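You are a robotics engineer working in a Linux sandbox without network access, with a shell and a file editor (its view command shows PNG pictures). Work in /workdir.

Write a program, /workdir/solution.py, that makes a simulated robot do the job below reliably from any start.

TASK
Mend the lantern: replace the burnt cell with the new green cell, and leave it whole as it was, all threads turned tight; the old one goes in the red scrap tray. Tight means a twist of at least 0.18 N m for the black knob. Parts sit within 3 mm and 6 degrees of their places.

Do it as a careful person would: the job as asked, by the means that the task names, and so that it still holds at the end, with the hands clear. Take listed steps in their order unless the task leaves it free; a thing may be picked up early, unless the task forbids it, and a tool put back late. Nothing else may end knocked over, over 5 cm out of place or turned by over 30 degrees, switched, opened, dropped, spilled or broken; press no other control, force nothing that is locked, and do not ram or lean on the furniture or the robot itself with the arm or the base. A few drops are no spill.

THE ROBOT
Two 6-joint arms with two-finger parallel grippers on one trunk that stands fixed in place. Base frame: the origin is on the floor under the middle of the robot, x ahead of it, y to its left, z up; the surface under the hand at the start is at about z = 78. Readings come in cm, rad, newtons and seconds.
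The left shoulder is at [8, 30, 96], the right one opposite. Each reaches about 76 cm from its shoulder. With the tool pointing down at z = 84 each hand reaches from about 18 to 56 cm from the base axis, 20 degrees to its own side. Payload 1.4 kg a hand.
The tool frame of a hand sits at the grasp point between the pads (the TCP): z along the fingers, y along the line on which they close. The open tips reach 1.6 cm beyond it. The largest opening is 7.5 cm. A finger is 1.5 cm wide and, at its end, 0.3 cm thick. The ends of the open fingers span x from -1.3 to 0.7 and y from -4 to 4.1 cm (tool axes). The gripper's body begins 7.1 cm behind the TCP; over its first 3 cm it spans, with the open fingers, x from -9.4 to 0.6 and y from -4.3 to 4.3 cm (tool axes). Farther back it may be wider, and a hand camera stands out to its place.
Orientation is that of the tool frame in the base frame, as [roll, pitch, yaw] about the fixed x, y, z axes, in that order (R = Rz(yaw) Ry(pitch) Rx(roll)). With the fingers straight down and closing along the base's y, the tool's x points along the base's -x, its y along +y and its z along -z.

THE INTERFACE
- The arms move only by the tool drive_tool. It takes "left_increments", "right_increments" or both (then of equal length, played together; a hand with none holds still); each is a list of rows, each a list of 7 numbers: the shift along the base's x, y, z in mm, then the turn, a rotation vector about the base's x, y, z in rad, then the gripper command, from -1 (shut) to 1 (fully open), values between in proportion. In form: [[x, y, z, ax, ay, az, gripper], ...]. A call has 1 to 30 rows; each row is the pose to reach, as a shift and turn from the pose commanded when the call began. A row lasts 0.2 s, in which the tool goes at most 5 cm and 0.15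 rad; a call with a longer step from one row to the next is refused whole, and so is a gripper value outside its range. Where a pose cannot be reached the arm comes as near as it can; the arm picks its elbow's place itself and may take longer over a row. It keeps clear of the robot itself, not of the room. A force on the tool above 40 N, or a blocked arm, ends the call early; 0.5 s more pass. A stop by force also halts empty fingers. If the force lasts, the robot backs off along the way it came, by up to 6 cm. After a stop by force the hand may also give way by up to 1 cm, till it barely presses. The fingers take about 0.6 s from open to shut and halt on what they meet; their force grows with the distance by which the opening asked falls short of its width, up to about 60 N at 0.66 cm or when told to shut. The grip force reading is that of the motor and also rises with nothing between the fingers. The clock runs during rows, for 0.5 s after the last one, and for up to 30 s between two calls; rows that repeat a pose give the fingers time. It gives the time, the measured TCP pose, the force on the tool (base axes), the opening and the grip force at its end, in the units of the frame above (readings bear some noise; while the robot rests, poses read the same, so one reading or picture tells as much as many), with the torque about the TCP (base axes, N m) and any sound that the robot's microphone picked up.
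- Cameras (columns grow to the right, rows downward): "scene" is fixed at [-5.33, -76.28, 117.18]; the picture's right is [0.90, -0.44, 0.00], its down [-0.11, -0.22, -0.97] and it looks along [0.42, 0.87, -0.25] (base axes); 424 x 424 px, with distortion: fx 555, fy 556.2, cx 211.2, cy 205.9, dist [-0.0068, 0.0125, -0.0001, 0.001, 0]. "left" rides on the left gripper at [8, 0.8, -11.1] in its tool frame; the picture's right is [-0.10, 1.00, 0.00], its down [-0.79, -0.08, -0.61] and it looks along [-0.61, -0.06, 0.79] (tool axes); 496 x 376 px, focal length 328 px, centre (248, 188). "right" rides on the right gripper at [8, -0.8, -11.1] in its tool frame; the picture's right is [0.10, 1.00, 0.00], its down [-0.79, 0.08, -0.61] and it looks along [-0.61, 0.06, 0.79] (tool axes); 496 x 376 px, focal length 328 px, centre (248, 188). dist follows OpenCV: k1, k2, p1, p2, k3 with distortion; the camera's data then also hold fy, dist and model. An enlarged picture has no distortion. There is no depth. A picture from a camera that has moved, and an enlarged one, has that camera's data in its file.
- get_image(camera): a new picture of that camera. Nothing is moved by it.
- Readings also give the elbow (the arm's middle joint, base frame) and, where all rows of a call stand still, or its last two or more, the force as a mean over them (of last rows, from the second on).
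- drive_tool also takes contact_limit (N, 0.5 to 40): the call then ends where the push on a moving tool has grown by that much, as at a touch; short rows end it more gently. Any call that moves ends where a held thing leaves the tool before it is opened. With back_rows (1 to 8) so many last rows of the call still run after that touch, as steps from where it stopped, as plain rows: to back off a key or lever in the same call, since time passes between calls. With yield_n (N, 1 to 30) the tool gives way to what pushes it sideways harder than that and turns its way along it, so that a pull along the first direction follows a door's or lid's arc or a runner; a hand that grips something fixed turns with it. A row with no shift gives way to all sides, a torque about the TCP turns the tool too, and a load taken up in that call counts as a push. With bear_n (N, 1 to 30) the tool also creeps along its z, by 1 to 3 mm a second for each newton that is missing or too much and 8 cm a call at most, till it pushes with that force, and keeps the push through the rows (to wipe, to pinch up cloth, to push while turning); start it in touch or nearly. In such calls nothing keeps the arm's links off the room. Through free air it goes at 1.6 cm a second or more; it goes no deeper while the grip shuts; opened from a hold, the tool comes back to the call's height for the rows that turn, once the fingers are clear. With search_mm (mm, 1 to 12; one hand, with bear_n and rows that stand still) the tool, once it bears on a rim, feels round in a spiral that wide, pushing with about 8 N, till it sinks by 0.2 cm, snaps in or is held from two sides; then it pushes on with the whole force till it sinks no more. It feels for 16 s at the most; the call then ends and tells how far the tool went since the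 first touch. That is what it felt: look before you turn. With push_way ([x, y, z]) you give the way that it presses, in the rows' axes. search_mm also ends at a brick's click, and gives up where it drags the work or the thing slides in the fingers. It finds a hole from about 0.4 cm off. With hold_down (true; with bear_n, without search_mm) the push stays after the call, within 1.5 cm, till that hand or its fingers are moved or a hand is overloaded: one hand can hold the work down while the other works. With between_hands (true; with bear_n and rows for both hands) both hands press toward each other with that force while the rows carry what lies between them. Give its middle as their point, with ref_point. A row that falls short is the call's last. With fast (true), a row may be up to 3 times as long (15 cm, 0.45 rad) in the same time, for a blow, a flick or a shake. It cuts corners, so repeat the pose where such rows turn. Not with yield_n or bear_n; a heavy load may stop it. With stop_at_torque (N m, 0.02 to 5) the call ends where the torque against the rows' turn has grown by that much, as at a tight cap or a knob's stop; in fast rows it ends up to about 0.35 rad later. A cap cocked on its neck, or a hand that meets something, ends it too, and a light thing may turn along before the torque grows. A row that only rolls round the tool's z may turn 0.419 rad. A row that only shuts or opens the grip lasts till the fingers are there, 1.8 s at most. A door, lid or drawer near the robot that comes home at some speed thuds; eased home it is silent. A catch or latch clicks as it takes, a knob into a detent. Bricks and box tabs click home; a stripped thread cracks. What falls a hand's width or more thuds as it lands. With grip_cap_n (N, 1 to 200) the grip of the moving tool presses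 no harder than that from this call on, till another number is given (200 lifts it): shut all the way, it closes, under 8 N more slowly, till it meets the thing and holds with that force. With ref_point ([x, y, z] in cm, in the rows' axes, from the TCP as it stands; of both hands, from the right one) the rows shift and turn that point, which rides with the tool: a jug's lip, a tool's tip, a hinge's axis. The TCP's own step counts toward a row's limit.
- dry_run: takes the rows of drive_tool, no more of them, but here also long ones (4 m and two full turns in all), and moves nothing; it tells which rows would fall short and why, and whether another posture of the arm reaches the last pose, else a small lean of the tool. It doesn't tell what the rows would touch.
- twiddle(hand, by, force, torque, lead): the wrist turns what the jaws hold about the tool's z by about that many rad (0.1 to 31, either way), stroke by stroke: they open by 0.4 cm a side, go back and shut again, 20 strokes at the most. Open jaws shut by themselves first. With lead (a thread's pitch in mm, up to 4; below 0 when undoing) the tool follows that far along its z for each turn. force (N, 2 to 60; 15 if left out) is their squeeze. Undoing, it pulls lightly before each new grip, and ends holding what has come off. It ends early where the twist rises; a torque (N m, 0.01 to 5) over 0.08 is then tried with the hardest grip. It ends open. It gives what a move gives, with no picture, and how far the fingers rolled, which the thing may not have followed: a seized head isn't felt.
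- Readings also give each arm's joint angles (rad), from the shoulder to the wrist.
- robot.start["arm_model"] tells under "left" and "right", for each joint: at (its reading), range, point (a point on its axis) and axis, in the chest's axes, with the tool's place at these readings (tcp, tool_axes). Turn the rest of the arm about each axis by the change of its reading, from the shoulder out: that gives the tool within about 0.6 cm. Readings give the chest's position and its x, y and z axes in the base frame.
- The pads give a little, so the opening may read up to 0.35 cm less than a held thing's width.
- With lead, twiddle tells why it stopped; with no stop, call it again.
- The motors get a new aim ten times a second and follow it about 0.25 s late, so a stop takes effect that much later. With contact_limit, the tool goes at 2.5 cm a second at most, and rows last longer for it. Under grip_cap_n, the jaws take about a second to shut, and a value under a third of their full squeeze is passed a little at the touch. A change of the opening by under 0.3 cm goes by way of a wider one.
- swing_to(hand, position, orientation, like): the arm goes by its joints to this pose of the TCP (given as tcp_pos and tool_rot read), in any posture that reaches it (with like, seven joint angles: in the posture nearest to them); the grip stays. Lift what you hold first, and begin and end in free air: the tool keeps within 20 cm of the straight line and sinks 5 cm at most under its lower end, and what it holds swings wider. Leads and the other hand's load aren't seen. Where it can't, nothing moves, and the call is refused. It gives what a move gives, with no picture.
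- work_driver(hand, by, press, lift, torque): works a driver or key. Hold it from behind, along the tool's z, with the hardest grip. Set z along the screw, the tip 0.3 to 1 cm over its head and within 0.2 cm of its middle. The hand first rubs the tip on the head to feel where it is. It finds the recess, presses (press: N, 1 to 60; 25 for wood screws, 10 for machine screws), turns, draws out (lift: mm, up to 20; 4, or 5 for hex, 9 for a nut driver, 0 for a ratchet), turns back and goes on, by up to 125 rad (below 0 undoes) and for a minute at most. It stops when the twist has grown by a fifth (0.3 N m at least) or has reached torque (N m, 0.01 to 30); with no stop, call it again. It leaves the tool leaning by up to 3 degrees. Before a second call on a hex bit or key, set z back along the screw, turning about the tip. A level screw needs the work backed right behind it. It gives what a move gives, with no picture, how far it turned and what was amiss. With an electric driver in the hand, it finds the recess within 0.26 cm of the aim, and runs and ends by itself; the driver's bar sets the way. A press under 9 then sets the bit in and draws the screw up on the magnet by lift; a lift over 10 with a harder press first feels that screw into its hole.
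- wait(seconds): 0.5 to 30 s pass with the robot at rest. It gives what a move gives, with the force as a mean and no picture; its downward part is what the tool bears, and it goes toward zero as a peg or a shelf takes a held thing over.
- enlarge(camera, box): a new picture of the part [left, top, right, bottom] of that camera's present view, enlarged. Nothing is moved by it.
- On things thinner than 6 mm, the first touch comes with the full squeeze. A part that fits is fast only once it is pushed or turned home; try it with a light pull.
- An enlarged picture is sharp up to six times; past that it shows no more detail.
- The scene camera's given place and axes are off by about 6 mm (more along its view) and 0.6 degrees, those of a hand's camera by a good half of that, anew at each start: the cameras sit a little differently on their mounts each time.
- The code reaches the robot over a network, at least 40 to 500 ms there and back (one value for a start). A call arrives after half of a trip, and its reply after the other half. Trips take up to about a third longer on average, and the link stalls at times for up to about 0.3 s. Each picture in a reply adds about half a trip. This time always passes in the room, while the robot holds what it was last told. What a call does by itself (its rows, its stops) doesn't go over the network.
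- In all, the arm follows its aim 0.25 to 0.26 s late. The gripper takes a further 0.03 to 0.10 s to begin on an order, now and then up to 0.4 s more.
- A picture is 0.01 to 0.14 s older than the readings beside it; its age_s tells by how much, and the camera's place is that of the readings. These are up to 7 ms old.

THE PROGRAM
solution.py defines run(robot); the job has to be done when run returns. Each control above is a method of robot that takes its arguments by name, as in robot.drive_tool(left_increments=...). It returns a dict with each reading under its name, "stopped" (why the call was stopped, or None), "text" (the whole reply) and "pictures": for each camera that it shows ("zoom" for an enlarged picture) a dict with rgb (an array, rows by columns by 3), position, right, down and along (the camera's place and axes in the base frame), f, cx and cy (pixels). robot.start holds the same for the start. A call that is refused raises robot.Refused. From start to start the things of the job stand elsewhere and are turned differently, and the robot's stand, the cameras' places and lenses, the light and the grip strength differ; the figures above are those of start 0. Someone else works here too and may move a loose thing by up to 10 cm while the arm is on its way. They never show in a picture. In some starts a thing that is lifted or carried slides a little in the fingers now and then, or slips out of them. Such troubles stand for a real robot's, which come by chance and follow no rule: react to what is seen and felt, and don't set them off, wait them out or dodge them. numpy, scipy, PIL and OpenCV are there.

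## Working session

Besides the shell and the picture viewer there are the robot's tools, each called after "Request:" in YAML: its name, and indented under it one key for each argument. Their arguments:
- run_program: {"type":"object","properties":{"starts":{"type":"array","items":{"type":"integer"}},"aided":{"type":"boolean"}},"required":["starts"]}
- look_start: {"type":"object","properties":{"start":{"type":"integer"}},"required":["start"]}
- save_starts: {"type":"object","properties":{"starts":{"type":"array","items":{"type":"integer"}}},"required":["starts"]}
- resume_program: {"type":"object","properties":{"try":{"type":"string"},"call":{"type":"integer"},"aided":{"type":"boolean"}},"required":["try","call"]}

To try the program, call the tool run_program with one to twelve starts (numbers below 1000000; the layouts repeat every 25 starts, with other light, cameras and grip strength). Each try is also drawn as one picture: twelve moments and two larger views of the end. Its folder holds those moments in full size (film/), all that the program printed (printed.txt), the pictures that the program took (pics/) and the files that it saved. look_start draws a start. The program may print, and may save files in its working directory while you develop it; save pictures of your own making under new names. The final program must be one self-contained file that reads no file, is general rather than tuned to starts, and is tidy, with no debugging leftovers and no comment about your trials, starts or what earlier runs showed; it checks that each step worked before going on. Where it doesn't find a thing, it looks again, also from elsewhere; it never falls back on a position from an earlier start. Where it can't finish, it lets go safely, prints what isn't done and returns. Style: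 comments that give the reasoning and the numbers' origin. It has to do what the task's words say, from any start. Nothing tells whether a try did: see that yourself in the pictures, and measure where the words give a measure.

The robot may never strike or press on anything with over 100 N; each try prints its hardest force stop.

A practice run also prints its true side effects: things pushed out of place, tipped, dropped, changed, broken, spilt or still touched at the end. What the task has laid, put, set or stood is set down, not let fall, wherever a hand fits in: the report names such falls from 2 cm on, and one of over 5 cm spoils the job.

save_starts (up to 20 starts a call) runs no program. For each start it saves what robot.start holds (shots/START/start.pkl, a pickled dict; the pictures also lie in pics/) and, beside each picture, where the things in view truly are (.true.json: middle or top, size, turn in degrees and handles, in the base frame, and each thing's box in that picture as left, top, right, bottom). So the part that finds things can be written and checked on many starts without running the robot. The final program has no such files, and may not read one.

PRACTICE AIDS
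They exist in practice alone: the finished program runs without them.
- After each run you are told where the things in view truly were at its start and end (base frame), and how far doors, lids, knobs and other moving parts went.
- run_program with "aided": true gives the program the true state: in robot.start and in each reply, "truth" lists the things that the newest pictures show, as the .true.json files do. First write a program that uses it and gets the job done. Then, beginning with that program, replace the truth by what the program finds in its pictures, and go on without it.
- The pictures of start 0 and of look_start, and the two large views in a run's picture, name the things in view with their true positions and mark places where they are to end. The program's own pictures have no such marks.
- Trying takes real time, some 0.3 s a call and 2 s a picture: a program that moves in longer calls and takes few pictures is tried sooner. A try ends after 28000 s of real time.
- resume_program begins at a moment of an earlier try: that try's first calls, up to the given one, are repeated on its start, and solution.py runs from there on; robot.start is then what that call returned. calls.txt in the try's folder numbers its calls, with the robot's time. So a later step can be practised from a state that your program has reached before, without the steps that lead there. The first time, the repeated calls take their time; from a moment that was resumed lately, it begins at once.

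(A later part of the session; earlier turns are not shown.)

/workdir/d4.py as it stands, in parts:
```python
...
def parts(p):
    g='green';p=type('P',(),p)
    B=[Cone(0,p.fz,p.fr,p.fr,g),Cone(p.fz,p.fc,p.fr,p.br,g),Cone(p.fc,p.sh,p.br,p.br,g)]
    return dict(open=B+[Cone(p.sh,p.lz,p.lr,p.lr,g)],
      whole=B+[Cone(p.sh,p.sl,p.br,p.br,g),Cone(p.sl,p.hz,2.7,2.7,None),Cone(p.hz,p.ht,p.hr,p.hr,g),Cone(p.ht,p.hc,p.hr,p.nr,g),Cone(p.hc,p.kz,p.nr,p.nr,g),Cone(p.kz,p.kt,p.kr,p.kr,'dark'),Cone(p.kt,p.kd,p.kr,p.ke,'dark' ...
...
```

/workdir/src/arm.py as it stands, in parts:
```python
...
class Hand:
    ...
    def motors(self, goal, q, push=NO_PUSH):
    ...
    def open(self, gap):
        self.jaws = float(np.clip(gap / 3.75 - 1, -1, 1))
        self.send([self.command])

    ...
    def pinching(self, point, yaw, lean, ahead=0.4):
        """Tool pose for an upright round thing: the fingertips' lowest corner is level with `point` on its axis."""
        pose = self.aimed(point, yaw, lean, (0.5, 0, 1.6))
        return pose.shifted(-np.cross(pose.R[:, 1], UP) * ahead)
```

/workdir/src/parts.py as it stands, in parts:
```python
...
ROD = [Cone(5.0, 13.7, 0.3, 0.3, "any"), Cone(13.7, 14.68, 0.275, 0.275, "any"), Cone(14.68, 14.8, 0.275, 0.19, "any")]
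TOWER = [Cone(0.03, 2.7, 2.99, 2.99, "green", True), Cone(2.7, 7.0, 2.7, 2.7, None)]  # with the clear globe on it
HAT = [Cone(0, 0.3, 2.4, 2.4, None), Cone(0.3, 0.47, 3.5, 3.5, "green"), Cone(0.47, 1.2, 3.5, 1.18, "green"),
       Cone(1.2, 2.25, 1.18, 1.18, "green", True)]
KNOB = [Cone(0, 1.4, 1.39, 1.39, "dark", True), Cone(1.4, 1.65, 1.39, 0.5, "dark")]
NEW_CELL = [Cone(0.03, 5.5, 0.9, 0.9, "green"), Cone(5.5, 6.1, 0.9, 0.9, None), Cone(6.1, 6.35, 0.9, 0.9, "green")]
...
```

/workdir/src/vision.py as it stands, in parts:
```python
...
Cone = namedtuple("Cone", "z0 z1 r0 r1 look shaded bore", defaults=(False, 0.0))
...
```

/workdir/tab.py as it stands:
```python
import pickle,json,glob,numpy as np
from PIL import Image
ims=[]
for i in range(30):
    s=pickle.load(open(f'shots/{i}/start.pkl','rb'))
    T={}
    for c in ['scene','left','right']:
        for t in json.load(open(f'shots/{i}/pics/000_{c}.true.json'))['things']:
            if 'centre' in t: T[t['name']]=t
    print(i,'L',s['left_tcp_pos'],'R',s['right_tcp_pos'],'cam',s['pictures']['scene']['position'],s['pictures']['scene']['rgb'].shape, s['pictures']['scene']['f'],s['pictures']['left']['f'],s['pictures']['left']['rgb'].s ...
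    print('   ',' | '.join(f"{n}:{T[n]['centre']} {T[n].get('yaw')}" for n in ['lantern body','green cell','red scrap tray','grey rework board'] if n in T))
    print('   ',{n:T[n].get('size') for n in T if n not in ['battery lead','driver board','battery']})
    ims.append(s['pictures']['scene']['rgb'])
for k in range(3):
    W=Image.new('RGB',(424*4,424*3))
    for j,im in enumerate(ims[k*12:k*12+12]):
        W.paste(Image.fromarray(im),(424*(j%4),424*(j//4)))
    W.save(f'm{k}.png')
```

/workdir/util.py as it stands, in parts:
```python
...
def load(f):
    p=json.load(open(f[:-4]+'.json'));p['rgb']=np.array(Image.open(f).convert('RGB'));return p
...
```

```bash
cd /workdir && python3 - <<'EOF'
s=open('src/parts.py').read()
s=s.replace('Cone(0.03, 2.7, 2.99, 2.99, "green", True), Cone(2.7, 7.0,','Cone(0.03, 2.78, 2.99, 2.99, "green", True), Cone(2.78, 7.0,').replace('Cone(0.3, 0.47, 3.5, 3.5, "green"), Cone(0.47, 1.2, 3.5, 1.18, "green")','Cone(0.3, 0.5, 3.5, 3.5, "green"), Cone(0.5, 1.15, 3.5, 1.2, "green")').replace('Cone(1.2, 2.25, 1.18, 1.18,','Cone(1.15, 2.23, 1.2, 1.2,').replace('Cone(0, 1.4, 1.39, 1.39, "dark", True), Cone(1.4, 1.65,','Cone(0, 1.42, 1.39, 1.39, "dark", True), Cone(1.42, 1.6,')
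open('src/parts.py','w').write(s)
EOF
cp -r src src_old; cat > d7.py <<'EOF'
import sys;sys.path.insert(0,'src_old')
import pickle,numpy as np
from arm import *
st=pickle.load(open('shots/0/start.pkl','rb'));h=Hand(None,'left',st)
print(h.chain.range.round(2).tolist(),h.shoulder)
for z in(1,6,14,19,24):
    out=[]
    for lean in(0,10,15,20,25,30,36,42,48,55):
        q=h.q;ok=[]
        for r in list(range(35,5,-1)):
            q,sp=h.motors(h.pinching(np.array([6+r,30,78.8+z]),0,lean),q)
            if sp>.04: ok.append(r)
        q=h.q
        for r in range(35,80):
            q,sp=h.motors(h.pinching(np.array([6+r,30,78.8+z]),0,lean),q)
            if sp>.04 and q[2]>.25: ok.append(r)
        out.append(f'{lean}:{min(ok,default=0)}-{max(ok,default=0)}')
    print(z,*out)
EOF
python3 d7.py; python3 tab.py | cut -c1-150
```

```text
[[-2.58, 3.02], [-1.54, 2.06], [0.03, 3.05], [-1.54, 1.54], [0.03, 3.11], [-2.06, 2.06]] [ 6.   29.99 91.93]
1 0:6-47 10:6-52 15:6-55 20:9-57 25:13-59 30:17-62 36:20-64 42:24-67 48:27-69 55:30-72
6 0:6-45 10:6-51 15:6-53 20:6-56 25:6-58 30:8-61 36:11-63 42:14-66 48:21-69 55:27-71
14 0:8-38 10:7-46 15:7-50 20:7-53 25:7-55 30:7-58 36:8-61 42:10-64 48:13-66 55:17-70
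19 0:20-26 10:13-41 15:12-45 20:11-49 25:10-53 30:9-55 36:9-58 42:9-61 48:8-64 55:13-68
24 0:0-0 10:0-0 15:20-37 20:17-43 25:14-48 30:13-52 36:11-55 42:11-58 48:9-62 55:8-65
0 L [39.76, 29.93, 88.43] R [39.68, -30.1, 88.36] cam [ -5.33 -76.28 117.18] (424, 424, 3) 555.0 328.1 (376, 496, 3)
    lantern body:[43.5, 15.0, 86.2] -90.0 | green cell:[31.6, -0.4, 82.0] 160.0 | red scrap tray:[42.5, -13.5, 80.5] -90.0 | grey rework board:[42.5, 
    {'green cell': [1.8, 1.8, 6.5], 'light tower': [6.0, 6.0, 6.6], 'lantern globe': [5.4, 5.4, 4.2], 'lantern hat': [7.0, 7.0, 2.3], 'black knob': [2
1 L [30.56, 30.39, 88.31] R [39.7, -30.48, 88.4] cam [ -3.69 -43.8  164.97] (424, 424, 3) 572.4 328.1 (376, 496, 3)
    lantern body:[43.5, 25.0, 86.2] -90.0 | green cell:[36.0, 28.6, 82.0] 102.0
    {'green cell': [1.8, 1.8, 6.5], 'light tower': [6.0, 6.0, 6.6], 'lantern globe': [5.4, 5.4, 4.2], 'lantern hat': [7.0, 7.0, 2.3], 'black knob': [2
2 L [39.69, 30.17, 88.41] R [39.75, -30.5, 88.41] cam [ 14.44 -18.74 177.85] (424, 424, 3) 527.6 328.1 (376, 496, 3)
    lantern body:[48.5, 20.0, 86.2] -90.0 | green cell:[45.7, 10.3, 82.0] 165.0 | grey rework board:[47.5, 20.0, 79.5] -90.0
    {'green cell': [1.8, 1.8, 6.5], 'light tower': [6.0, 6.0, 6.6], 'lantern globe': [5.4, 5.4, 4.2], 'lantern hat': [7.0, 7.0, 2.3], 'black knob': [2
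3 L [39.73, 30.11, 88.41] R [39.68, -30.08, 88.34] cam [  5.26 -77.43 117.55] (424, 424, 3) 572.4 328.1 (376, 496, 3)
    lantern body:[38.5, 20.0, 86.2] -90.0 | green cell:[41.2, 13.2, 82.0] -117.0 | grey rework board:[37.5, 20.0, 79.5] -90.0
    {'green cell': [1.8, 1.8, 6.5], 'light tower': [6.0, 6.0, 6.6], 'lantern globe': [5.4, 5.4, 4.2], 'lantern hat': [7.0, 7.0, 2.3], 'black knob': [2
4 L [39.75, 29.96, 88.42] R [39.67, -29.57, 88.42] cam [ 15.5  -46.5  168.15] (424, 424, 3) 493.2 328.1 (376, 496, 3)
    lantern body:[48.5, 15.0, 86.2] -90.0 | green cell:[38.6, 15.9, 82.0] 54.0 | grey rework board:[47.5, 15.0, 79.5] -90.0
    {'green cell': [1.8, 1.8, 6.5], 'light tower': [6.0, 6.0, 6.6], 'lantern globe': [5.4, 5.4, 4.2], 'lantern hat': [7.0, 7.0, 2.3], 'black knob': [2
5 L [39.75, 30.21, 88.44] R [39.75, -30.01, 88.44] cam [ 15.31  47.52 159.41] (424, 424, 3) 477.2 328.1 (376, 496, 3)
    lantern body:[48.5, 5.0, 86.2] -90.0 | green cell:[51.9, -13.7, 82.0] -141.0 | red scrap tray:[47.5, -23.5, 80.5] -90.0 | grey rework board:[47.5,
    {'green cell': [1.8, 1.8, 6.5], 'light tower': [6.0, 6.0, 6.6], 'lantern globe': [5.4, 5.4, 4.2], 'lantern hat': [7.0, 7.0, 2.3], 'black knob': [2
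6 L [30.45, 30.14, 88.32] R [39.71, -30.35, 88.38] cam [  7.29 -73.29 127.4 ] (424, 424, 3) 572.4 328.1 (376, 496, 3)
    lantern body:[43.5, 25.0, 86.2] -90.0 | green cell:[51.7, 16.2, 82.0] -13.0
    {'green cell': [1.8, 1.8, 6.5], 'light tower': [6.0, 6.0, 6.6], 'lantern globe': [5.4, 5.4, 4.2], 'lantern hat': [7.0, 7.0, 2.3], 'black knob': [2
7 L [30.58, 30.14, 88.29] R [39.78, -29.7, 88.43] cam [  3.78   1.04 150.33] (424, 424, 3) 169.2 328.1 (376, 496, 3)
    lantern body:[43.5, 25.0, 86.2] -90.0 | green cell:[40.6, 35.3, 82.0] -167.0
    {'green cell': [1.8, 1.8, 6.5], 'light tower': [6.0, 6.0, 6.6], 'lantern globe': [5.4, 5.4, 4.2], 'lantern hat': [7.0, 7.0, 2.3], 'black knob': [2
8 L [39.8, 30.29, 88.45] R [39.76, -29.74, 88.39] cam [  9.6  -76.38 125.15] (424, 424, 3) 572.4 328.1 (376, 496, 3)
    lantern body:[43.5, 20.0, 86.2] -90.0 | green cell:[38.1, 2.2, 82.0] 16.0 | grey rework board:[42.5, 20.0, 79.5] -90.0
    {'green cell': [1.8, 1.8, 6.5], 'light tower': [6.0, 6.0, 6.6], 'lantern globe': [5.4, 5.4, 4.2], 'lantern hat': [7.0, 7.0, 2.3], 'black knob': [2
9 L [39.76, 30.28, 88.4] R [39.76, -30.11, 88.33] cam [  3.92  -0.41 150.46] (424, 424, 3) 219.1 328.1 (376, 496, 3)
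    lantern body:[48.5, 15.0, 86.2] -90.0 | green cell:[56.7, 2.7, 82.0] -61.0 | red scrap tray:[47.5, -13.5, 80.5] -90.0 | grey rework board:[47.5, 1
    {'green cell': [1.8, 1.8, 6.5], 'light tower': [6.0, 6.0, 6.6], 'lantern globe': [5.4, 5.4, 4.2], 'lantern hat': [7.0, 7.0, 2.3], 'black knob': [2
10 L [30.52, 30.11, 88.3] R [39.7, -30.41, 88.4] cam [  9.74 -37.92 171.32] (424, 424, 3) 572.4 328.1 (376, 496, 3)
    lantern body:[43.5, 25.0, 86.2] -90.0 | green cell:[51.5, 23.1, 82.0] 165.0
    {'green cell': [1.8, 1.8, 6.5], 'light tower': [6.0, 6.0, 6.6], 'lantern globe': [5.4, 5.4, 4.2], 'lantern hat': [7.0, 7.0, 2.3], 'black knob': [2
11 L [39.7, 30.02, 88.38] R [39.72, -30.13, 88.39] cam [ 14.14 -21.14 175.14] (424, 424, 3) 572.4 328.1 (376, 496, 3)
    lantern body:[48.5, 10.0, 86.2] -90.0 | green cell:[40.4, -4.4, 82.0] 41.0 | red scrap tray:[52.1, -12.9, 80.5] 53.0 | grey rework board:[47.5, 10
    {'green cell': [1.8, 1.8, 6.5], 'light tower': [6.0, 6.0, 6.6], 'lantern globe': [5.4, 5.4, 4.2], 'lantern hat': [7.0, 7.0, 2.3], 'black knob': [2
12 L [30.49, 29.84, 88.29] R [39.65, -29.83, 88.41] cam [  1.17 -44.82 161.98] (424, 424, 3) 495.2 328.1 (376, 496, 3)
    lantern body:[43.5, 25.0, 86.2] -90.0 | green cell:[49.7, 12.6, 82.0] -73.0 | grey rework board:[42.5, 25.0, 79.5] -90.0
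    {'green cell': [1.8, 1.8, 6.5], 'light tower': [6.0, 6.0, 6.6], 'lantern globe': [5.4, 5.4, 4.2], 'lantern hat': [7.0, 7.0, 2.3], 'black knob': [2
13 L [39.7, 30.51, 88.48] R [39.7, -30.05, 88.41] cam [  9.28  79.75 117.36] (424, 424, 3) 430.1 328.1 (376, 496, 3)
    lantern body:[38.5, 10.0, 86.2] -90.0 | green cell:[27.0, 2.0, 82.0] -70.0 | red scrap tray:[43.1, -9.3, 80.5] 154.0 | grey rework board:[37.5, 10
    {'green cell': [1.8, 1.8, 6.5], 'light tower': [6.0, 6.0, 6.6], 'lantern globe': [5.4, 5.4, 4.2], 'lantern hat': [7.0, 7.0, 2.3], 'black knob': [2
14 L [39.81, 29.92, 88.43] R [39.7, -30.11, 88.4] cam [  7.35 -40.76 167.99] (424, 424, 3) 572.4 328.1 (376, 496, 3)
    lantern body:[48.5, 20.0, 86.2] -90.0 | green cell:[42.8, 5.5, 82.0] -105.0 | red scrap tray:[47.5, -8.5, 80.5] -90.0 | grey rework board:[47.5, 2
    {'green cell': [1.8, 1.8, 6.5], 'light tower': [6.0, 6.0, 6.6], 'lantern globe': [5.4, 5.4, 4.2], 'lantern hat': [7.0, 7.0, 2.3], 'black knob': [2
15 L [39.77, 30.03, 88.44] R [39.7, -30.29, 88.38] cam [-19.49 -72.87 175.1 ] (424, 424, 3) 572.4 328.1 (376, 496, 3)
    lantern body:[48.5, 20.0, 86.2] -90.0 | green cell:[42.4, 17.3, 82.0] 92.0 | grey rework board:[47.5, 20.0, 79.5] -90.0
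    {'green cell': [1.8, 1.8, 6.5], 'light tower': [6.0, 6.0, 6.6], 'lantern globe': [5.4, 5.4, 4.2], 'lantern hat': [7.0, 7.0, 2.3], 'black knob': [2
16 L [39.71, 29.97, 88.47] R [39.67, -30.08, 88.44] cam [  2.69  -0.66 148.83] (424, 424, 3) 166.0 328.1 (376, 496, 3)
    lantern body:[43.5, 5.0, 86.2] -90.0 | green cell:[35.5, -14.6, 82.0] -72.0 | red scrap tray:[42.5, -23.5, 80.5] -90.0 | grey rework board:[42.5, 
    {'green cell': [1.8, 1.8, 6.5], 'light tower': [6.0, 6.0, 6.6], 'lantern globe': [5.4, 5.4, 4.2], 'lantern hat': [7.0, 7.0, 2.3], 'black knob': [2
17 L [39.83, 29.96, 88.41] R [39.76, -30.23, 88.44] cam [-25.25 -51.73 133.61] (424, 424, 3) 469.1 328.1 (376, 496, 3)
    lantern body:[38.5, 20.0, 86.2] -90.0 | green cell:[48.2, 18.3, 82.0] -17.0 | grey rework board:[37.5, 20.0, 79.5] -90.0
    {'green cell': [1.8, 1.8, 6.5], 'light tower': [6.0, 6.0, 6.6], 'lantern globe': [5.4, 5.4, 4.2], 'lantern hat': [7.0, 7.0, 2.3], 'black knob': [2
18 L [39.69, 29.97, 88.41] R [39.81, -30.25, 88.41] cam [ -2.4  -47.38 160.61] (424, 424, 3) 534.6 328.1 (376, 496, 3)
    lantern body:[48.5, 20.0, 86.2] -90.0 | green cell:[52.0, 29.6, 82.0] -96.0 | grey rework board:[47.5, 20.0, 79.5] -90.0
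    {'green cell': [1.8, 1.8, 6.5], 'light tower': [6.0, 6.0, 6.6], 'lantern globe': [5.4, 5.4, 4.2], 'lantern hat': [7.0, 7.0, 2.3], 'black knob': [2
19 L [39.76, 30.05, 88.42] R [39.74, -30.51, 88.37] cam [ 17.29 -20.96 176.45] (424, 424, 3) 572.4 328.1 (376, 496, 3)
    lantern body:[48.5, 15.0, 86.2] -90.0 | green cell:[48.5, 22.1, 82.0] -157.0 | grey rework board:[47.5, 15.0, 79.5] -90.0
    {'green cell': [1.8, 1.8, 6.5], 'light tower': [6.0, 6.0, 6.6], 'lantern globe': [5.4, 5.4, 4.2], 'lantern hat': [7.0, 7.0, 2.3], 'black knob': [2
20 L [39.73, 29.93, 88.42] R [39.73, -30.28, 88.43] cam [ 16.1   46.47 166.35] (424, 424, 3) 438.8 328.1 (376, 496, 3)
    lantern body:[48.5, 10.0, 86.2] -90.0 | green cell:[55.5, -7.4, 82.0] 13.0 | red scrap tray:[47.5, -18.5, 80.5] -90.0 | grey rework board:[47.5, 1
    {'green cell': [1.8, 1.8, 6.5], 'light tower': [6.0, 6.0, 6.6], 'lantern globe': [5.4, 5.4, 4.2], 'lantern hat': [7.0, 7.0, 2.3], 'black knob': [2
21 L [39.76, 30.04, 88.73] R [39.69, -29.95, 88.42] cam [  3.01   0.15 149.16] (424, 424, 3) 183.5 328.1 (376, 496, 3)
    lantern body:[43.5, 10.0, 86.2] -90.0 | green cell:[38.7, -0.5, 82.0] -56.0 | red scrap tray:[35.4, -12.5, 80.5] 80.0 | grey rework board:[42.5, 1
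    {'green cell': [1.8, 1.8, 6.5], 'light tower': [6.0, 6.0, 6.6], 'lantern globe': [5.4, 5.4, 4.2], 'lantern hat': [7.0, 7.0, 2.3], 'black knob': [2
22 L [39.72, 30.08, 88.42] R [39.76, -30.05, 88.41] cam [ 15.11 -18.14 177.12] (424, 424, 3) 536.5 328.1 (376, 496, 3)
    lantern body:[48.5, 15.0, 86.2] -90.0 | green cell:[52.7, 6.6, 82.0] -70.0 | red scrap tray:[47.5, -13.5, 80.5] -90.0 | grey rework board:[47.5, 1
    {'green cell': [1.8, 1.8, 6.5], 'light tower': [6.0, 6.0, 6.6], 'lantern globe': [5.4, 5.4, 4.2], 'lantern hat': [7.0, 7.0, 2.3], 'black knob': [2
23 L [39.76, 30.11, 88.37] R [39.65, -30.08, 88.43] cam [  3.23   0.76 149.49] (424, 424, 3) 163.1 328.1 (376, 496, 3)
    lantern body:[48.5, 15.0, 86.2] -90.0 | green cell:[53.0, 8.2, 82.0] -29.0 | grey rework board:[47.5, 15.0, 79.5] -90.0
    {'green cell': [1.8, 1.8, 6.5], 'light tower': [6.0, 6.0, 6.6], 'lantern globe': [5.4, 5.4, 4.2], 'lantern hat': [7.0, 7.0, 2.3], 'black knob': [2
24 L [39.77, 30.45, 88.42] R [39.63, -30.27, 88.42] cam [ 21.72  43.78 163.48] (424, 424, 3) 460.6 328.1 (376, 496, 3)
    lantern body:[48.5, 10.0, 86.2] -90.0 | green cell:[55.1, -7.6, 82.0] -164.0 | red scrap tray:[47.5, -18.5, 80.5] -90.0 | grey rework board:[47.5,
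    {'green cell': [1.8, 1.8, 6.5], 'light tower': [6.0, 6.0, 6.6], 'lantern globe': [5.4, 5.4, 4.2], 'lantern hat': [7.0, 7.0, 2.3], 'black knob': [2
25 L [39.78, 29.6, 88.49] R [39.71, -30.02, 88.41] cam [ -4.59 -42.64 165.68] (424, 424, 3) 572.4 328.1 (376, 496, 3)
    lantern body:[43.5, 15.0, 86.2] -90.0 | green cell:[31.6, -0.4, 82.0] 160.0 | red scrap tray:[42.5, -13.5, 80.5] -90.0 | grey rework board:[42.5, 
    {'green cell': [1.8, 1.8, 6.5], 'light tower': [6.0, 6.0, 6.6], 'lantern globe': [5.4, 5.4, 4.2], 'lantern hat': [7.0, 7.0, 2.3], 'black knob': [2
26 L [30.61, 29.86, 88.26] R [39.71, -29.64, 88.43] cam [  4.29 -42.75 168.77] (424, 424, 3) 572.4 328.1 (376, 496, 3)
    lantern body:[43.5, 25.0, 86.2] -90.0 | green cell:[36.0, 28.6, 82.0] 102.0 | grey rework board:[42.5, 25.0, 79.5] -90.0
    {'green cell': [1.8, 1.8, 6.5], 'light tower': [6.0, 6.0, 6.6], 'lantern globe': [5.4, 5.4, 4.2], 'lantern hat': [7.0, 7.0, 2.3], 'black knob': [2
27 L [39.65, 30.13, 88.39] R [39.71, -30.52, 88.43] cam [-13.47 -68.71 180.77] (424, 424, 3) 572.4 328.1 (376, 496, 3)
    lantern body:[48.5, 20.0, 86.2] -90.0 | green cell:[45.7, 10.3, 82.0] 165.0 | grey rework board:[47.5, 20.0, 79.5] -90.0
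    {'green cell': [1.8, 1.8, 6.5], 'light tower': [6.0, 6.0, 6.6], 'lantern globe': [5.4, 5.4, 4.2], 'lantern hat': [7.0, 7.0, 2.3], 'black knob': [2
28 L [39.75, 30.29, 88.39] R [39.66, -30.25, 88.35] cam [ -16.39 -106.43  123.07] (424, 424, 3) 572.4 328.1 (376, 496, 3)
    lantern body:[38.5, 20.0, 86.2] -90.0 | green cell:[41.2, 13.2, 82.0] -117.0 | grey rework board:[37.5, 20.0, 79.5] -90.0
    {'green cell': [1.8, 1.8, 6.5], 'light tower': [6.0, 6.0, 6.6], 'lantern globe': [5.4, 5.4, 4.2], 'lantern hat': [7.0, 7.0, 2.3], 'black knob': [2
29 L [39.77, 30.24, 88.4] R [39.68, -30.04, 88.38] cam [ 12.09 -50.05 164.44] (424, 424, 3) 493.8 328.1 (376, 496, 3)
    lantern body:[48.5, 15.0, 86.2] -90.0 | green cell:[38.6, 15.9, 82.0] 54.0 | grey rework board:[47.5, 15.0, 79.5] -90.0
    {'green cell': [1.8, 1.8, 6.5], 'light tower': [6.0, 6.0, 6.6], 'lantern globe': [5.4, 5.4, 4.2], 'lantern hat': [7.0, 7.0, 2.3], 'black knob': [2
```

```bash
cd /workdir; ls; wc -l src/*; cat src/geo.py src/parts.py
```

```text
all010.pkl
all010b.pkl
an1.py
an2.py
build.py
d1.py
d2.py
d3.py
d4.py
d5.py
d6.py
d7.py
kin.py
m.png
m0.png
m1.png
m2.png
mock.py
mont.py
pics
runs
shots
sn.sh
solution.py
src
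src_old
start0
t1.py
t10.py
t2.py
t3.py
t4.py
t5.py
t6.py
t7.py
t8.py
t9.py
tab.py
util.py
  274 src/arm.py
   36 src/arm0.py
   91 src/arm1.py
   19 src/devlog.py
  107 src/ex1.py
   17 src/ex2.py
   10 src/ex3.py
   90 src/geo.py
   17 src/parts.py
  117 src/vis0.py
  244 src/vision.py
 1022 total
from collections import namedtuple
from itertools import product

import cv2
import numpy as np
from scipy.spatial.transform import Rotation

UP = np.array([0.0, 0.0, 1.0])
DEG = np.pi / 180


def unit(v):
    return v / np.linalg.norm(v)


def rot(v):
    """Rotation matrix of a rotation vector."""
    return cv2.Rodrigues(np.array(v, float))[0]


def rotvec(R):
    return Rotation.from_matrix(R).as_rotvec()


def turn(degrees):
    """Rotation about the vertical, anticlockwise from above."""
    return rot(UP * np.radians(degrees))


def swing(a, b):
    """Rotation vector of the shortest turn from direction a to direction b."""
    c = np.cross(a, b)
    s = np.linalg.norm(c)
    return c * (np.arctan2(s, a @ b) / s) if s > 1e-9 else np.zeros(3)


def angle(a, b):
    return np.degrees(np.linalg.norm(swing(unit(a), unit(b))))


def wrap(degrees):
    return (degrees + 180.0) % 360.0 - 180.0


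def heading(v):
    return np.degrees(np.arctan2(v[1], v[0]))


def at(xy, z):
    return np.array([xy[0], xy[1], z], float)


def across(axis):
    """Two unit vectors square to an axis."""
    e = unit(np.cross(axis, [0.0, 1.0, 0.0] if abs(axis[1]) < 0.9 else [1.0, 0.0, 0.0]))
    return e, np.cross(axis, e)


class Pose:
    """A rigid placement: x -> R x + p."""

    def __init__(self, p=(0, 0, 0), R=np.eye(3)):
        self.p, self.R = np.array(p, float), np.array(R, float)

    def __call__(self, x):
        return np.asarray(x, float) @ self.R.T + self.p

    def __matmul__(self, other):
        return Pose(self(other.p), self.R @ other.R)

    def inv(self):
        return Pose(-self.R.T @ self.p, self.R.T)

    @property
    def axis(self):
        return self.R[:, 2]

    def shifted(self, d):
        return Pose(self.p + d, self.R)

    def raised(self, h):
        """Slid along its own axis."""
        return self.shifted(self.axis * h)

    def turned(self, R, about):
        return Pose(about + R @ (self.p - about), R @ self.R)

    def toward(self, other, share):
        return Pose(self.p + (other.p - self.p) * share,
                    rot(rotvec(other.R @ self.R.T) * share) @ self.R)
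from vision import *

# ------------------------------------------------------------------------------------------------
# The parts, in cm from each one's own foot. These are the lantern's measures, taken from close-up
# pictures; a rounded edge is drawn a little short, as it shows.
# ------------------------------------------------------------------------------------------------

BOARD_Z = 78.8  # top of the rework board
BODY = [Cone(0, 0.3, 3.6, 3.6, "green"), Cone(0.3, 0.6, 3.6, 2.99, "green"), Cone(0.6, 4.68, 2.99, 2.99, "green", True),
        Cone(4.68, 5.0, 2.7, 2.62, "green", bore=2.5)]
ROD = [Cone(5.0, 13.7, 0.3, 0.3, "any"), Cone(13.7, 14.68, 0.275, 0.275, "any"), Cone(14.68, 14.8, 0.275, 0.19, "any")]
TOWER = [Cone(0.03, 2.78, 2.99, 2.99, "green", True), Cone(2.78, 7.0, 2.7, 2.7, None)]  # with the clear globe on it
HAT = [Cone(0, 0.3, 2.4, 2.4, None), Cone(0.3, 0.5, 3.5, 3.5, "green"), Cone(0.5, 1.15, 3.5, 1.2, "green"),
       Cone(1.15, 2.23, 1.2, 1.2, "green", True)]
KNOB = [Cone(0, 1.42, 1.39, 1.39, "dark", True), Cone(1.42, 1.6, 1.39, 0.5, "dark")]
NEW_CELL = [Cone(0.03, 5.5, 0.9, 0.9, "green"), Cone(5.5, 6.1, 0.9, 0.9, None), Cone(6.1, 6.35, 0.9, 0.9, "green")]
BURNT_CELL = [Cone(0.03, 6.0, 0.9, 0.9, "dark"), Cone(6.0, 6.35, 0.9, 0.9, None)]
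```

```bash
cd /workdir; cat src/vision.py
```

```text
from geo import *

# ------------------------------------------------------------------------------------------------
# Seeing. Everything that is handled is round, so it is modelled as a stack of cones, and its pose
# is found by laying the stack's outline on the edges in a picture.
# ------------------------------------------------------------------------------------------------

# look: what tells its edge from the surroundings ("green", "dark", "any" contrast, or None for
# none); shaded: its edges also show against its own colour; bore: radius of an opening at its top.
Cone = namedtuple("Cone", "z0 z1 r0 r1 look shaded bore", defaults=(False, 0.0))
NEAR = 4  # px; so near to where an edge belongs, any contrast is taken for it


def lifted(cones, h):
    return [c._replace(z0=c.z0 + h, z1=c.z1 + h) for c in cones]


class Thing:
    def __init__(self, name, cones, pose=None):
        self.name, self.cones, self.pose = name, cones, pose

    def placed(self, pose):
        return Thing(self.name, self.cones, pose)

    @property
    def height(self):
        return max(c.z1 for c in self.cones)

    @property
    def radius(self):
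        return max(max(c.r0, c.r1) for c in self.cones)

    def hides(self, eye, points, look=None):
        """Which lines of sight pass through it (through its cones of one look, if that is given)."""
        inverse = self.pose.inv()
        o = inverse(eye)
        d = inverse(points) - o
        dz = np.where(np.abs(d[:, 2]) < 1e-6, 1e-6, d[:, 2])
        hidden = np.zeros(len(points), bool)
        for c in self.cones:
            if look and c.look != look:
                continue
            t0, t1 = (c.z0 - o[2]) / dz, (c.z1 - o[2]) / dz
            near, far = np.maximum(np.minimum(t0, t1), 0), np.minimum(np.maximum(t0, t1), 1)
            # A t^2 + 2 B t + C is negative where the line is inside the cone.
            taper = (c.r1 - c.r0) / (c.z1 - c.z0)
            r, dr = c.r0 + taper * (o[2] - c.z0), taper * d[:, 2]
            A, B, C = (d[:, :2] ** 2).sum(1) - dr ** 2, d[:, :2] @ o[:2] - r * dr, o[:2] @ o[:2] - r ** 2
            deepest = np.clip(-B / np.where(np.abs(A) < 1e-9, 1e-9, A), near, np.maximum(near, far))
            inside = np.min([A * t * t + 2 * B * t + C for t in (near, far, deepest)], 0) < 0
            hidden |= (near < far) & inside & (np.hypot(*(o[:2] + t1[:, None] * d[:, :2]).T) >= c.bore)
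        return hidden

    def outline(self, eye, others=(), shading=False, step=0.2):
        """Points of its outline as seen from the eye, their outward normals, and their looks."""
        o = self.pose.inv()(eye)
        rows, owners = [], []
        for c in self.cones:
            if c.look is None:
                continue
            for r, z in ((c.r0, c.z0), (c.r1, c.z1)):
                a = np.linspace(0, 2 * np.pi, max(16, int(2 * np.pi * r / step)), endpoint=False)
                out = np.c_[np.cos(a), np.sin(a), 0 * a]
                rows.append(np.c_[out * r + UP * z, np.cross(UP, out), out])
            grazing = (c.r0 + (c.r1 - c.r0) * (o[2] - c.z0) / (c.z1 - c.z0)) / np.hypot(*o[:2])
            n = int((c.z1 - c.z0) / step)
            for side in (-1, 1) if abs(grazing) < 1 and n else ():
                a = np.arctan2(o[1], o[0]) + side * np.arccos(grazing)
                out = np.array([np.cos(a), np.sin(a), 0])
                low, high = out * c.r0 + UP * c.z0, out * c.r1 + UP * c.z1
                line = low + np.outer((np.arange(n) + 0.5) / n, high - low)
                rows.append(np.c_[line, np.tile(np.r_[unit(high - low), out], (n, 1))])
            owners += [c] * (sum(map(len, rows)) - len(owners))
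        rows, looks = np.vstack(rows), np.array([c.look for c in owners])
        points, along, out = self.pose(rows[:, :3]), rows[:, 3:6] @ self.pose.R.T, rows[:, 6:] @ self.pose.R.T
        normals = np.cross(points - eye, along)
        normals *= (np.sign((normals * out).sum(1) + 1e-12) / np.linalg.norm(normals, axis=1))[:, None]
        # An edge shows if nothing stands before it; before its own colour it shows by shading only.
        keep, inner = np.ones(len(points), bool), np.zeros(len(points), bool)
        behind = eye + 3 * (points + 0.1 * normals - eye)
        for thing in (self, *others):
            keep &= ~thing.hides(eye, points + 0.02 * normals)
            for look in set(looks):
                inner |= (looks == look) & thing.hides(eye, behind, look)
        keep &= ~inner | [shading and c.shaded for c in owners]
        return points[keep], normals[keep], np.where(inner, "shade", looks)[keep]


class View:
    """A picture with its camera; pose is where the camera is believed to be, read where it is told to be."""

    def __init__(self, picture):
        u, _, v = np.linalg.svd(np.array([picture["right"], picture["down"], picture["along"]], float).T)
        self.pose = self.read = Pose(picture["position"], u @ v)
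        self.f = np.array([picture["f"], picture.get("fy", picture["f"])], float)
        self.centre = np.array([picture["cx"], picture["cy"]]) - 0.5  # counted from a pixel's middle
        self.rgb = np.asarray(picture["rgb"], np.float32)
        self.h, self.w = self.rgb.shape[:2]
        if "dist" in picture:
            lens = np.vstack([np.c_[np.diag(self.f), self.centre], [0, 0, 1]])
            self.rgb = cv2.undistort(self.rgb, lens, np.array(picture["dist"], float))
        self.covered = np.zeros((self.h, self.w), np.uint8)  # by the gripper itself
        self.sharp = cv2.GaussianBlur(self.rgb, (0, 0), 0.5)
        # Ratios and logarithms, so that the light's strength drops out; the added constants keep
        # the grain of dark pixels down. A clear edge is a step of 0.2 to 0.5 in any of them.
        soft = cv2.GaussianBlur(self.rgb, (0, 0), 0.8)
        r, g, b = np.moveaxis(soft, 2, 0)
        light = soft.mean(2) + 15
        self.maps = {"green": (g - (r + b) / 2) / light, "red": (r - np.maximum(g, b)) / light,
                     "dark": -0.45 * np.log(soft.max(2) + 12), "any": 0.3 * np.log(soft + 12)}

    def project(self, points, pose=None):
        pose = pose or self.pose
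        x = (np.asarray(points) - pose.p) @ pose.R
        return x[..., :2] / np.maximum(x[..., 2:], 1e-3) * self.f + self.centre

    def ray(self, uv):
        return np.concatenate([(uv - self.centre) / self.f, np.ones(uv.shape[:-1] + (1,))], -1) @ self.pose.R.T

    def shows(self, uv):
        inside = ((uv > 3) & (uv < [self.w - 4, self.h - 4])).all(-1)
        u, v = np.moveaxis(np.where(inside[..., None], uv, 0).round().astype(int), -1, 0)
        return inside & (self.covered[v, u] == 0)

    def sample(self, image, uv):
        uv = np.clip(uv, -1, 1e4).astype(np.float32)
        return cv2.remap(image, uv[..., 0], uv[..., 1], cv2.INTER_LINEAR, borderMode=cv2.BORDER_REPLICATE)

    def step(self, look, inner, outer):
        """How much more the picture has that look at the inner than at the outer pixels."""
        image = self.maps["any" if look == "shade" else look]
        change = self.sample(image, inner) - self.sample(image, outer)
        return np.linalg.norm(change, axis=2) if image.ndim == 3 else change

    def edges(self, uv, normals, looks, reach):
        """Along each normal, how far off (px) the nearest clear edge of that look lies, and its strength."""
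        shifts = np.arange(-reach - 1, reach + 1.01, 0.5)
        offsets, strength = np.zeros(len(uv)), np.zeros(len(uv))
        for look in set(looks):
            mine = looks == look
            n = normals[mine, None]
            lines = [uv[mine, None] + shifts[:, None] * n + aside * n[..., ::-1] * [1, -1] for aside in (-1.5, 0, 1.5)]
            steps, plain = (np.mean([self.step(kind, line - n, line + n) for line in lines], 0) for kind in (look, "any"))
            if reach <= NEAR:
                steps = np.maximum(steps, plain / 2)
            best = np.argmax(np.minimum(steps, 0.25 + 0.2 * steps) * np.exp(-0.5 * (shifts / reach) ** 2), 1)
            # The maps aren't linear in the light and would shift the edge; the plain colours don't.
            slope = np.linalg.norm(sum(self.sample(self.sharp, line - n) - self.sample(self.sharp, line + n)
                                       for line in lines), axis=2)
            peak = np.argmax(slope * (np.abs(shifts - shifts[best, None]) <= 1.5), 1).clip(1, len(shifts) - 2)
            rows = np.arange(len(peak))
            a, b, c = (slope[rows, peak + k] for k in (-1, 0, 1))
            offsets[mine] = shifts[peak] + 0.5 * np.clip((a - c) / np.minimum(2 * (a - 2 * b + c), -1e-6), -1, 1)
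            strength[mine] = steps[rows, best]
        return offsets, strength

    def outline(self, thing, others, shading=False):
        """The part of a thing's outline that is in the picture."""
        points, normals, looks = thing.outline(self.pose.p, others, shading)
        shown = self.shows(self.project(points))
        return points[shown], normals[shown], looks[shown]

    def match(self, points, normals, looks, margin):
        """Scores, from 0 to 1, of many outlines (rows): the contrast between just inside and just outside."""
        inner, outer = (self.project(points + side * margin * normals) for side in (-1, 1))
        seen = self.shows(inner) & self.shows(outer)
        total = sum((np.clip(self.step(look, inner[:, looks == look], outer[:, looks == look]) / 0.2, 0, 1)
                     * seen[:, looks == look]).sum(1) for look in set(looks))
        return total / np.maximum(seen.sum(1), 0.7 * len(looks))

    def fit(self, thing, others, spread, aside=None):
        """The thing's pose in this picture, and the share of its outline that is then found on edges.

        spread: how far off the pose it has may be: ahead, aside and up (cm), in pitch and roll (degrees).
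        """
        up = thing.pose.axis
        ahead = unit(np.cross(self.pose.R[:, 0] if aside is None else aside, up))
        axes, spread = np.array([ahead, np.cross(up, ahead), up]), np.array(spread) * [1, 1, 1, DEG, DEG]
        points, normals, looks = self.outline(thing, others)
        if len(points) < 12:
            return thing.pose, 0.0
        # Things nearby offer wrong edges, so the fit starts from the pose it has and from the best
        # few of a grid of shifts, and the best ending is kept.
        margin = max(0.1, spread[:3].max() / 4)
        grid = np.array(list(product(*(np.arange(-n, n + 1) * margin for n in (2 * spread[:3] / margin).astype(int)))))
        some = slice(None, None, len(points) // 100 + 1)
        score = self.match(points[some] + (grid @ axes)[:, None], normals[some], looks[some], margin)
        score *= np.exp(-0.03 * ((grid / spread[:3]) ** 2).sum(1))
        starts = [np.zeros(3)] + [shift for shift in peaks(grid, score, 2.5 * margin, 2) if shift.any()]
        reach = 1.5 * margin * self.f[0] / np.linalg.norm(points.mean(0) - self.pose.p)
        return max((self.refine(thing, others, axes, spread, shift, reach) for shift in starts), key=lambda r: r[0])[1:]

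    def refine(self, thing, others, axes, spread, shift, first_reach):
        middle = UP * (thing.height + min(c.z0 for c in thing.cones)) / 2
        pose, tilts = thing.pose.shifted(shift @ axes), axes[[1, 0]]
        for reach in np.r_[np.geomspace(np.clip(first_reach, 5, 14), 3, 4), 2.5, 2.5]:
            points, normals, looks = self.outline(thing.placed(pose), others, reach <= NEAR)
            if np.sum(looks != "shade") < 12:
                return -np.inf, thing.pose, 0.0
            uv = self.project(points)
            ways = (normals @ self.pose.R)[:, :2]
            flat = np.linalg.norm(ways, axis=1)
            offsets, strength = self.edges(uv, ways / flat[:, None], looks, reach)
            pixels_per_cm = self.f[0] / ((points - self.pose.p) @ self.pose.axis) / flat
            J = np.c_[normals @ axes.T, np.cross(points - pose(middle), normals) @ tilts.T] * pixels_per_cm[:, None]
            gone = np.r_[axes @ (pose(middle) - thing.pose(middle)), tilts @ swing(thing.pose.axis, pose.axis)]
            change = robust(J, offsets, strength, spread, gone, reach)
            pose = pose.turned(rot(change[3:] @ tilts), pose(middle)).shifted(change[:3] @ axes)
        miss, found = np.abs(offsets - J @ change), strength > 0.07
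        merit = np.mean(found * np.exp(-0.5 * miss ** 2)) - 0.005 * np.sum(((gone + change) / spread) ** 2)
        return merit, pose, np.mean((found & (miss < 1.3))[looks != "shade"])

    def search(self, thing, floor, spots, margin):
        """The few of many places (x, y) on a floor where the thing, standing upright, suits the picture best."""
        eye, feet = self.pose.p, np.c_[spots, np.full(len(spots), floor)]
        feet = feet[self.shows(self.project(feet + UP * thing.height / 2))]
        if not len(feet):
            return []
        # One outline serves for all places, once it is turned to face the camera.
        away = feet[:, :2] - eye[:2]
        distance = np.linalg.norm(away, axis=1)
        points, normals, looks = thing.placed(Pose()).outline(
            np.array([-np.median(distance), 0, eye[2] - floor]), step=thing.radius / 4)
        ahead = np.c_[away / distance[:, None], np.zeros(len(feet))]
        axes = np.stack([ahead, np.cross(UP, ahead), np.tile(UP, (len(feet), 1))], 1)
        return peaks(feet, self.match(feet[:, None] + points @ axes, normals @ axes, looks, margin), 2 * thing.radius, 4, 0.45)


def peaks(places, score, apart, count, least=0.0):
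    found = []
    while len(found) < count and score.max() > least:
        found.append(places[np.argmax(score)])
        score = score * (np.linalg.norm(places - found[-1], axis=1) > apart)
    return found


def robust(J, offsets, strength, spread, gone, reach):
    """Least squares for edge offsets (px), with faint and stray edges weighted down."""
    change, prior = np.zeros(J.shape[1]), np.diag(spread ** -2.0)
    for scale in (reach, reach / 2, max(0.6, reach / 4), max(0.5, reach / 5)):
        # Neighbouring edge points err together, so each counts as if it were 2 px off.
        weight = np.clip((strength - 0.03) / 0.08, 0, 1) / (1 + ((offsets - J @ change) / scale) ** 2) ** 2 / 4
        change = np.linalg.solve(J.T @ (J * weight[:, None]) + prior, J.T @ (weight * offsets) - prior @ gone)
    return change
```

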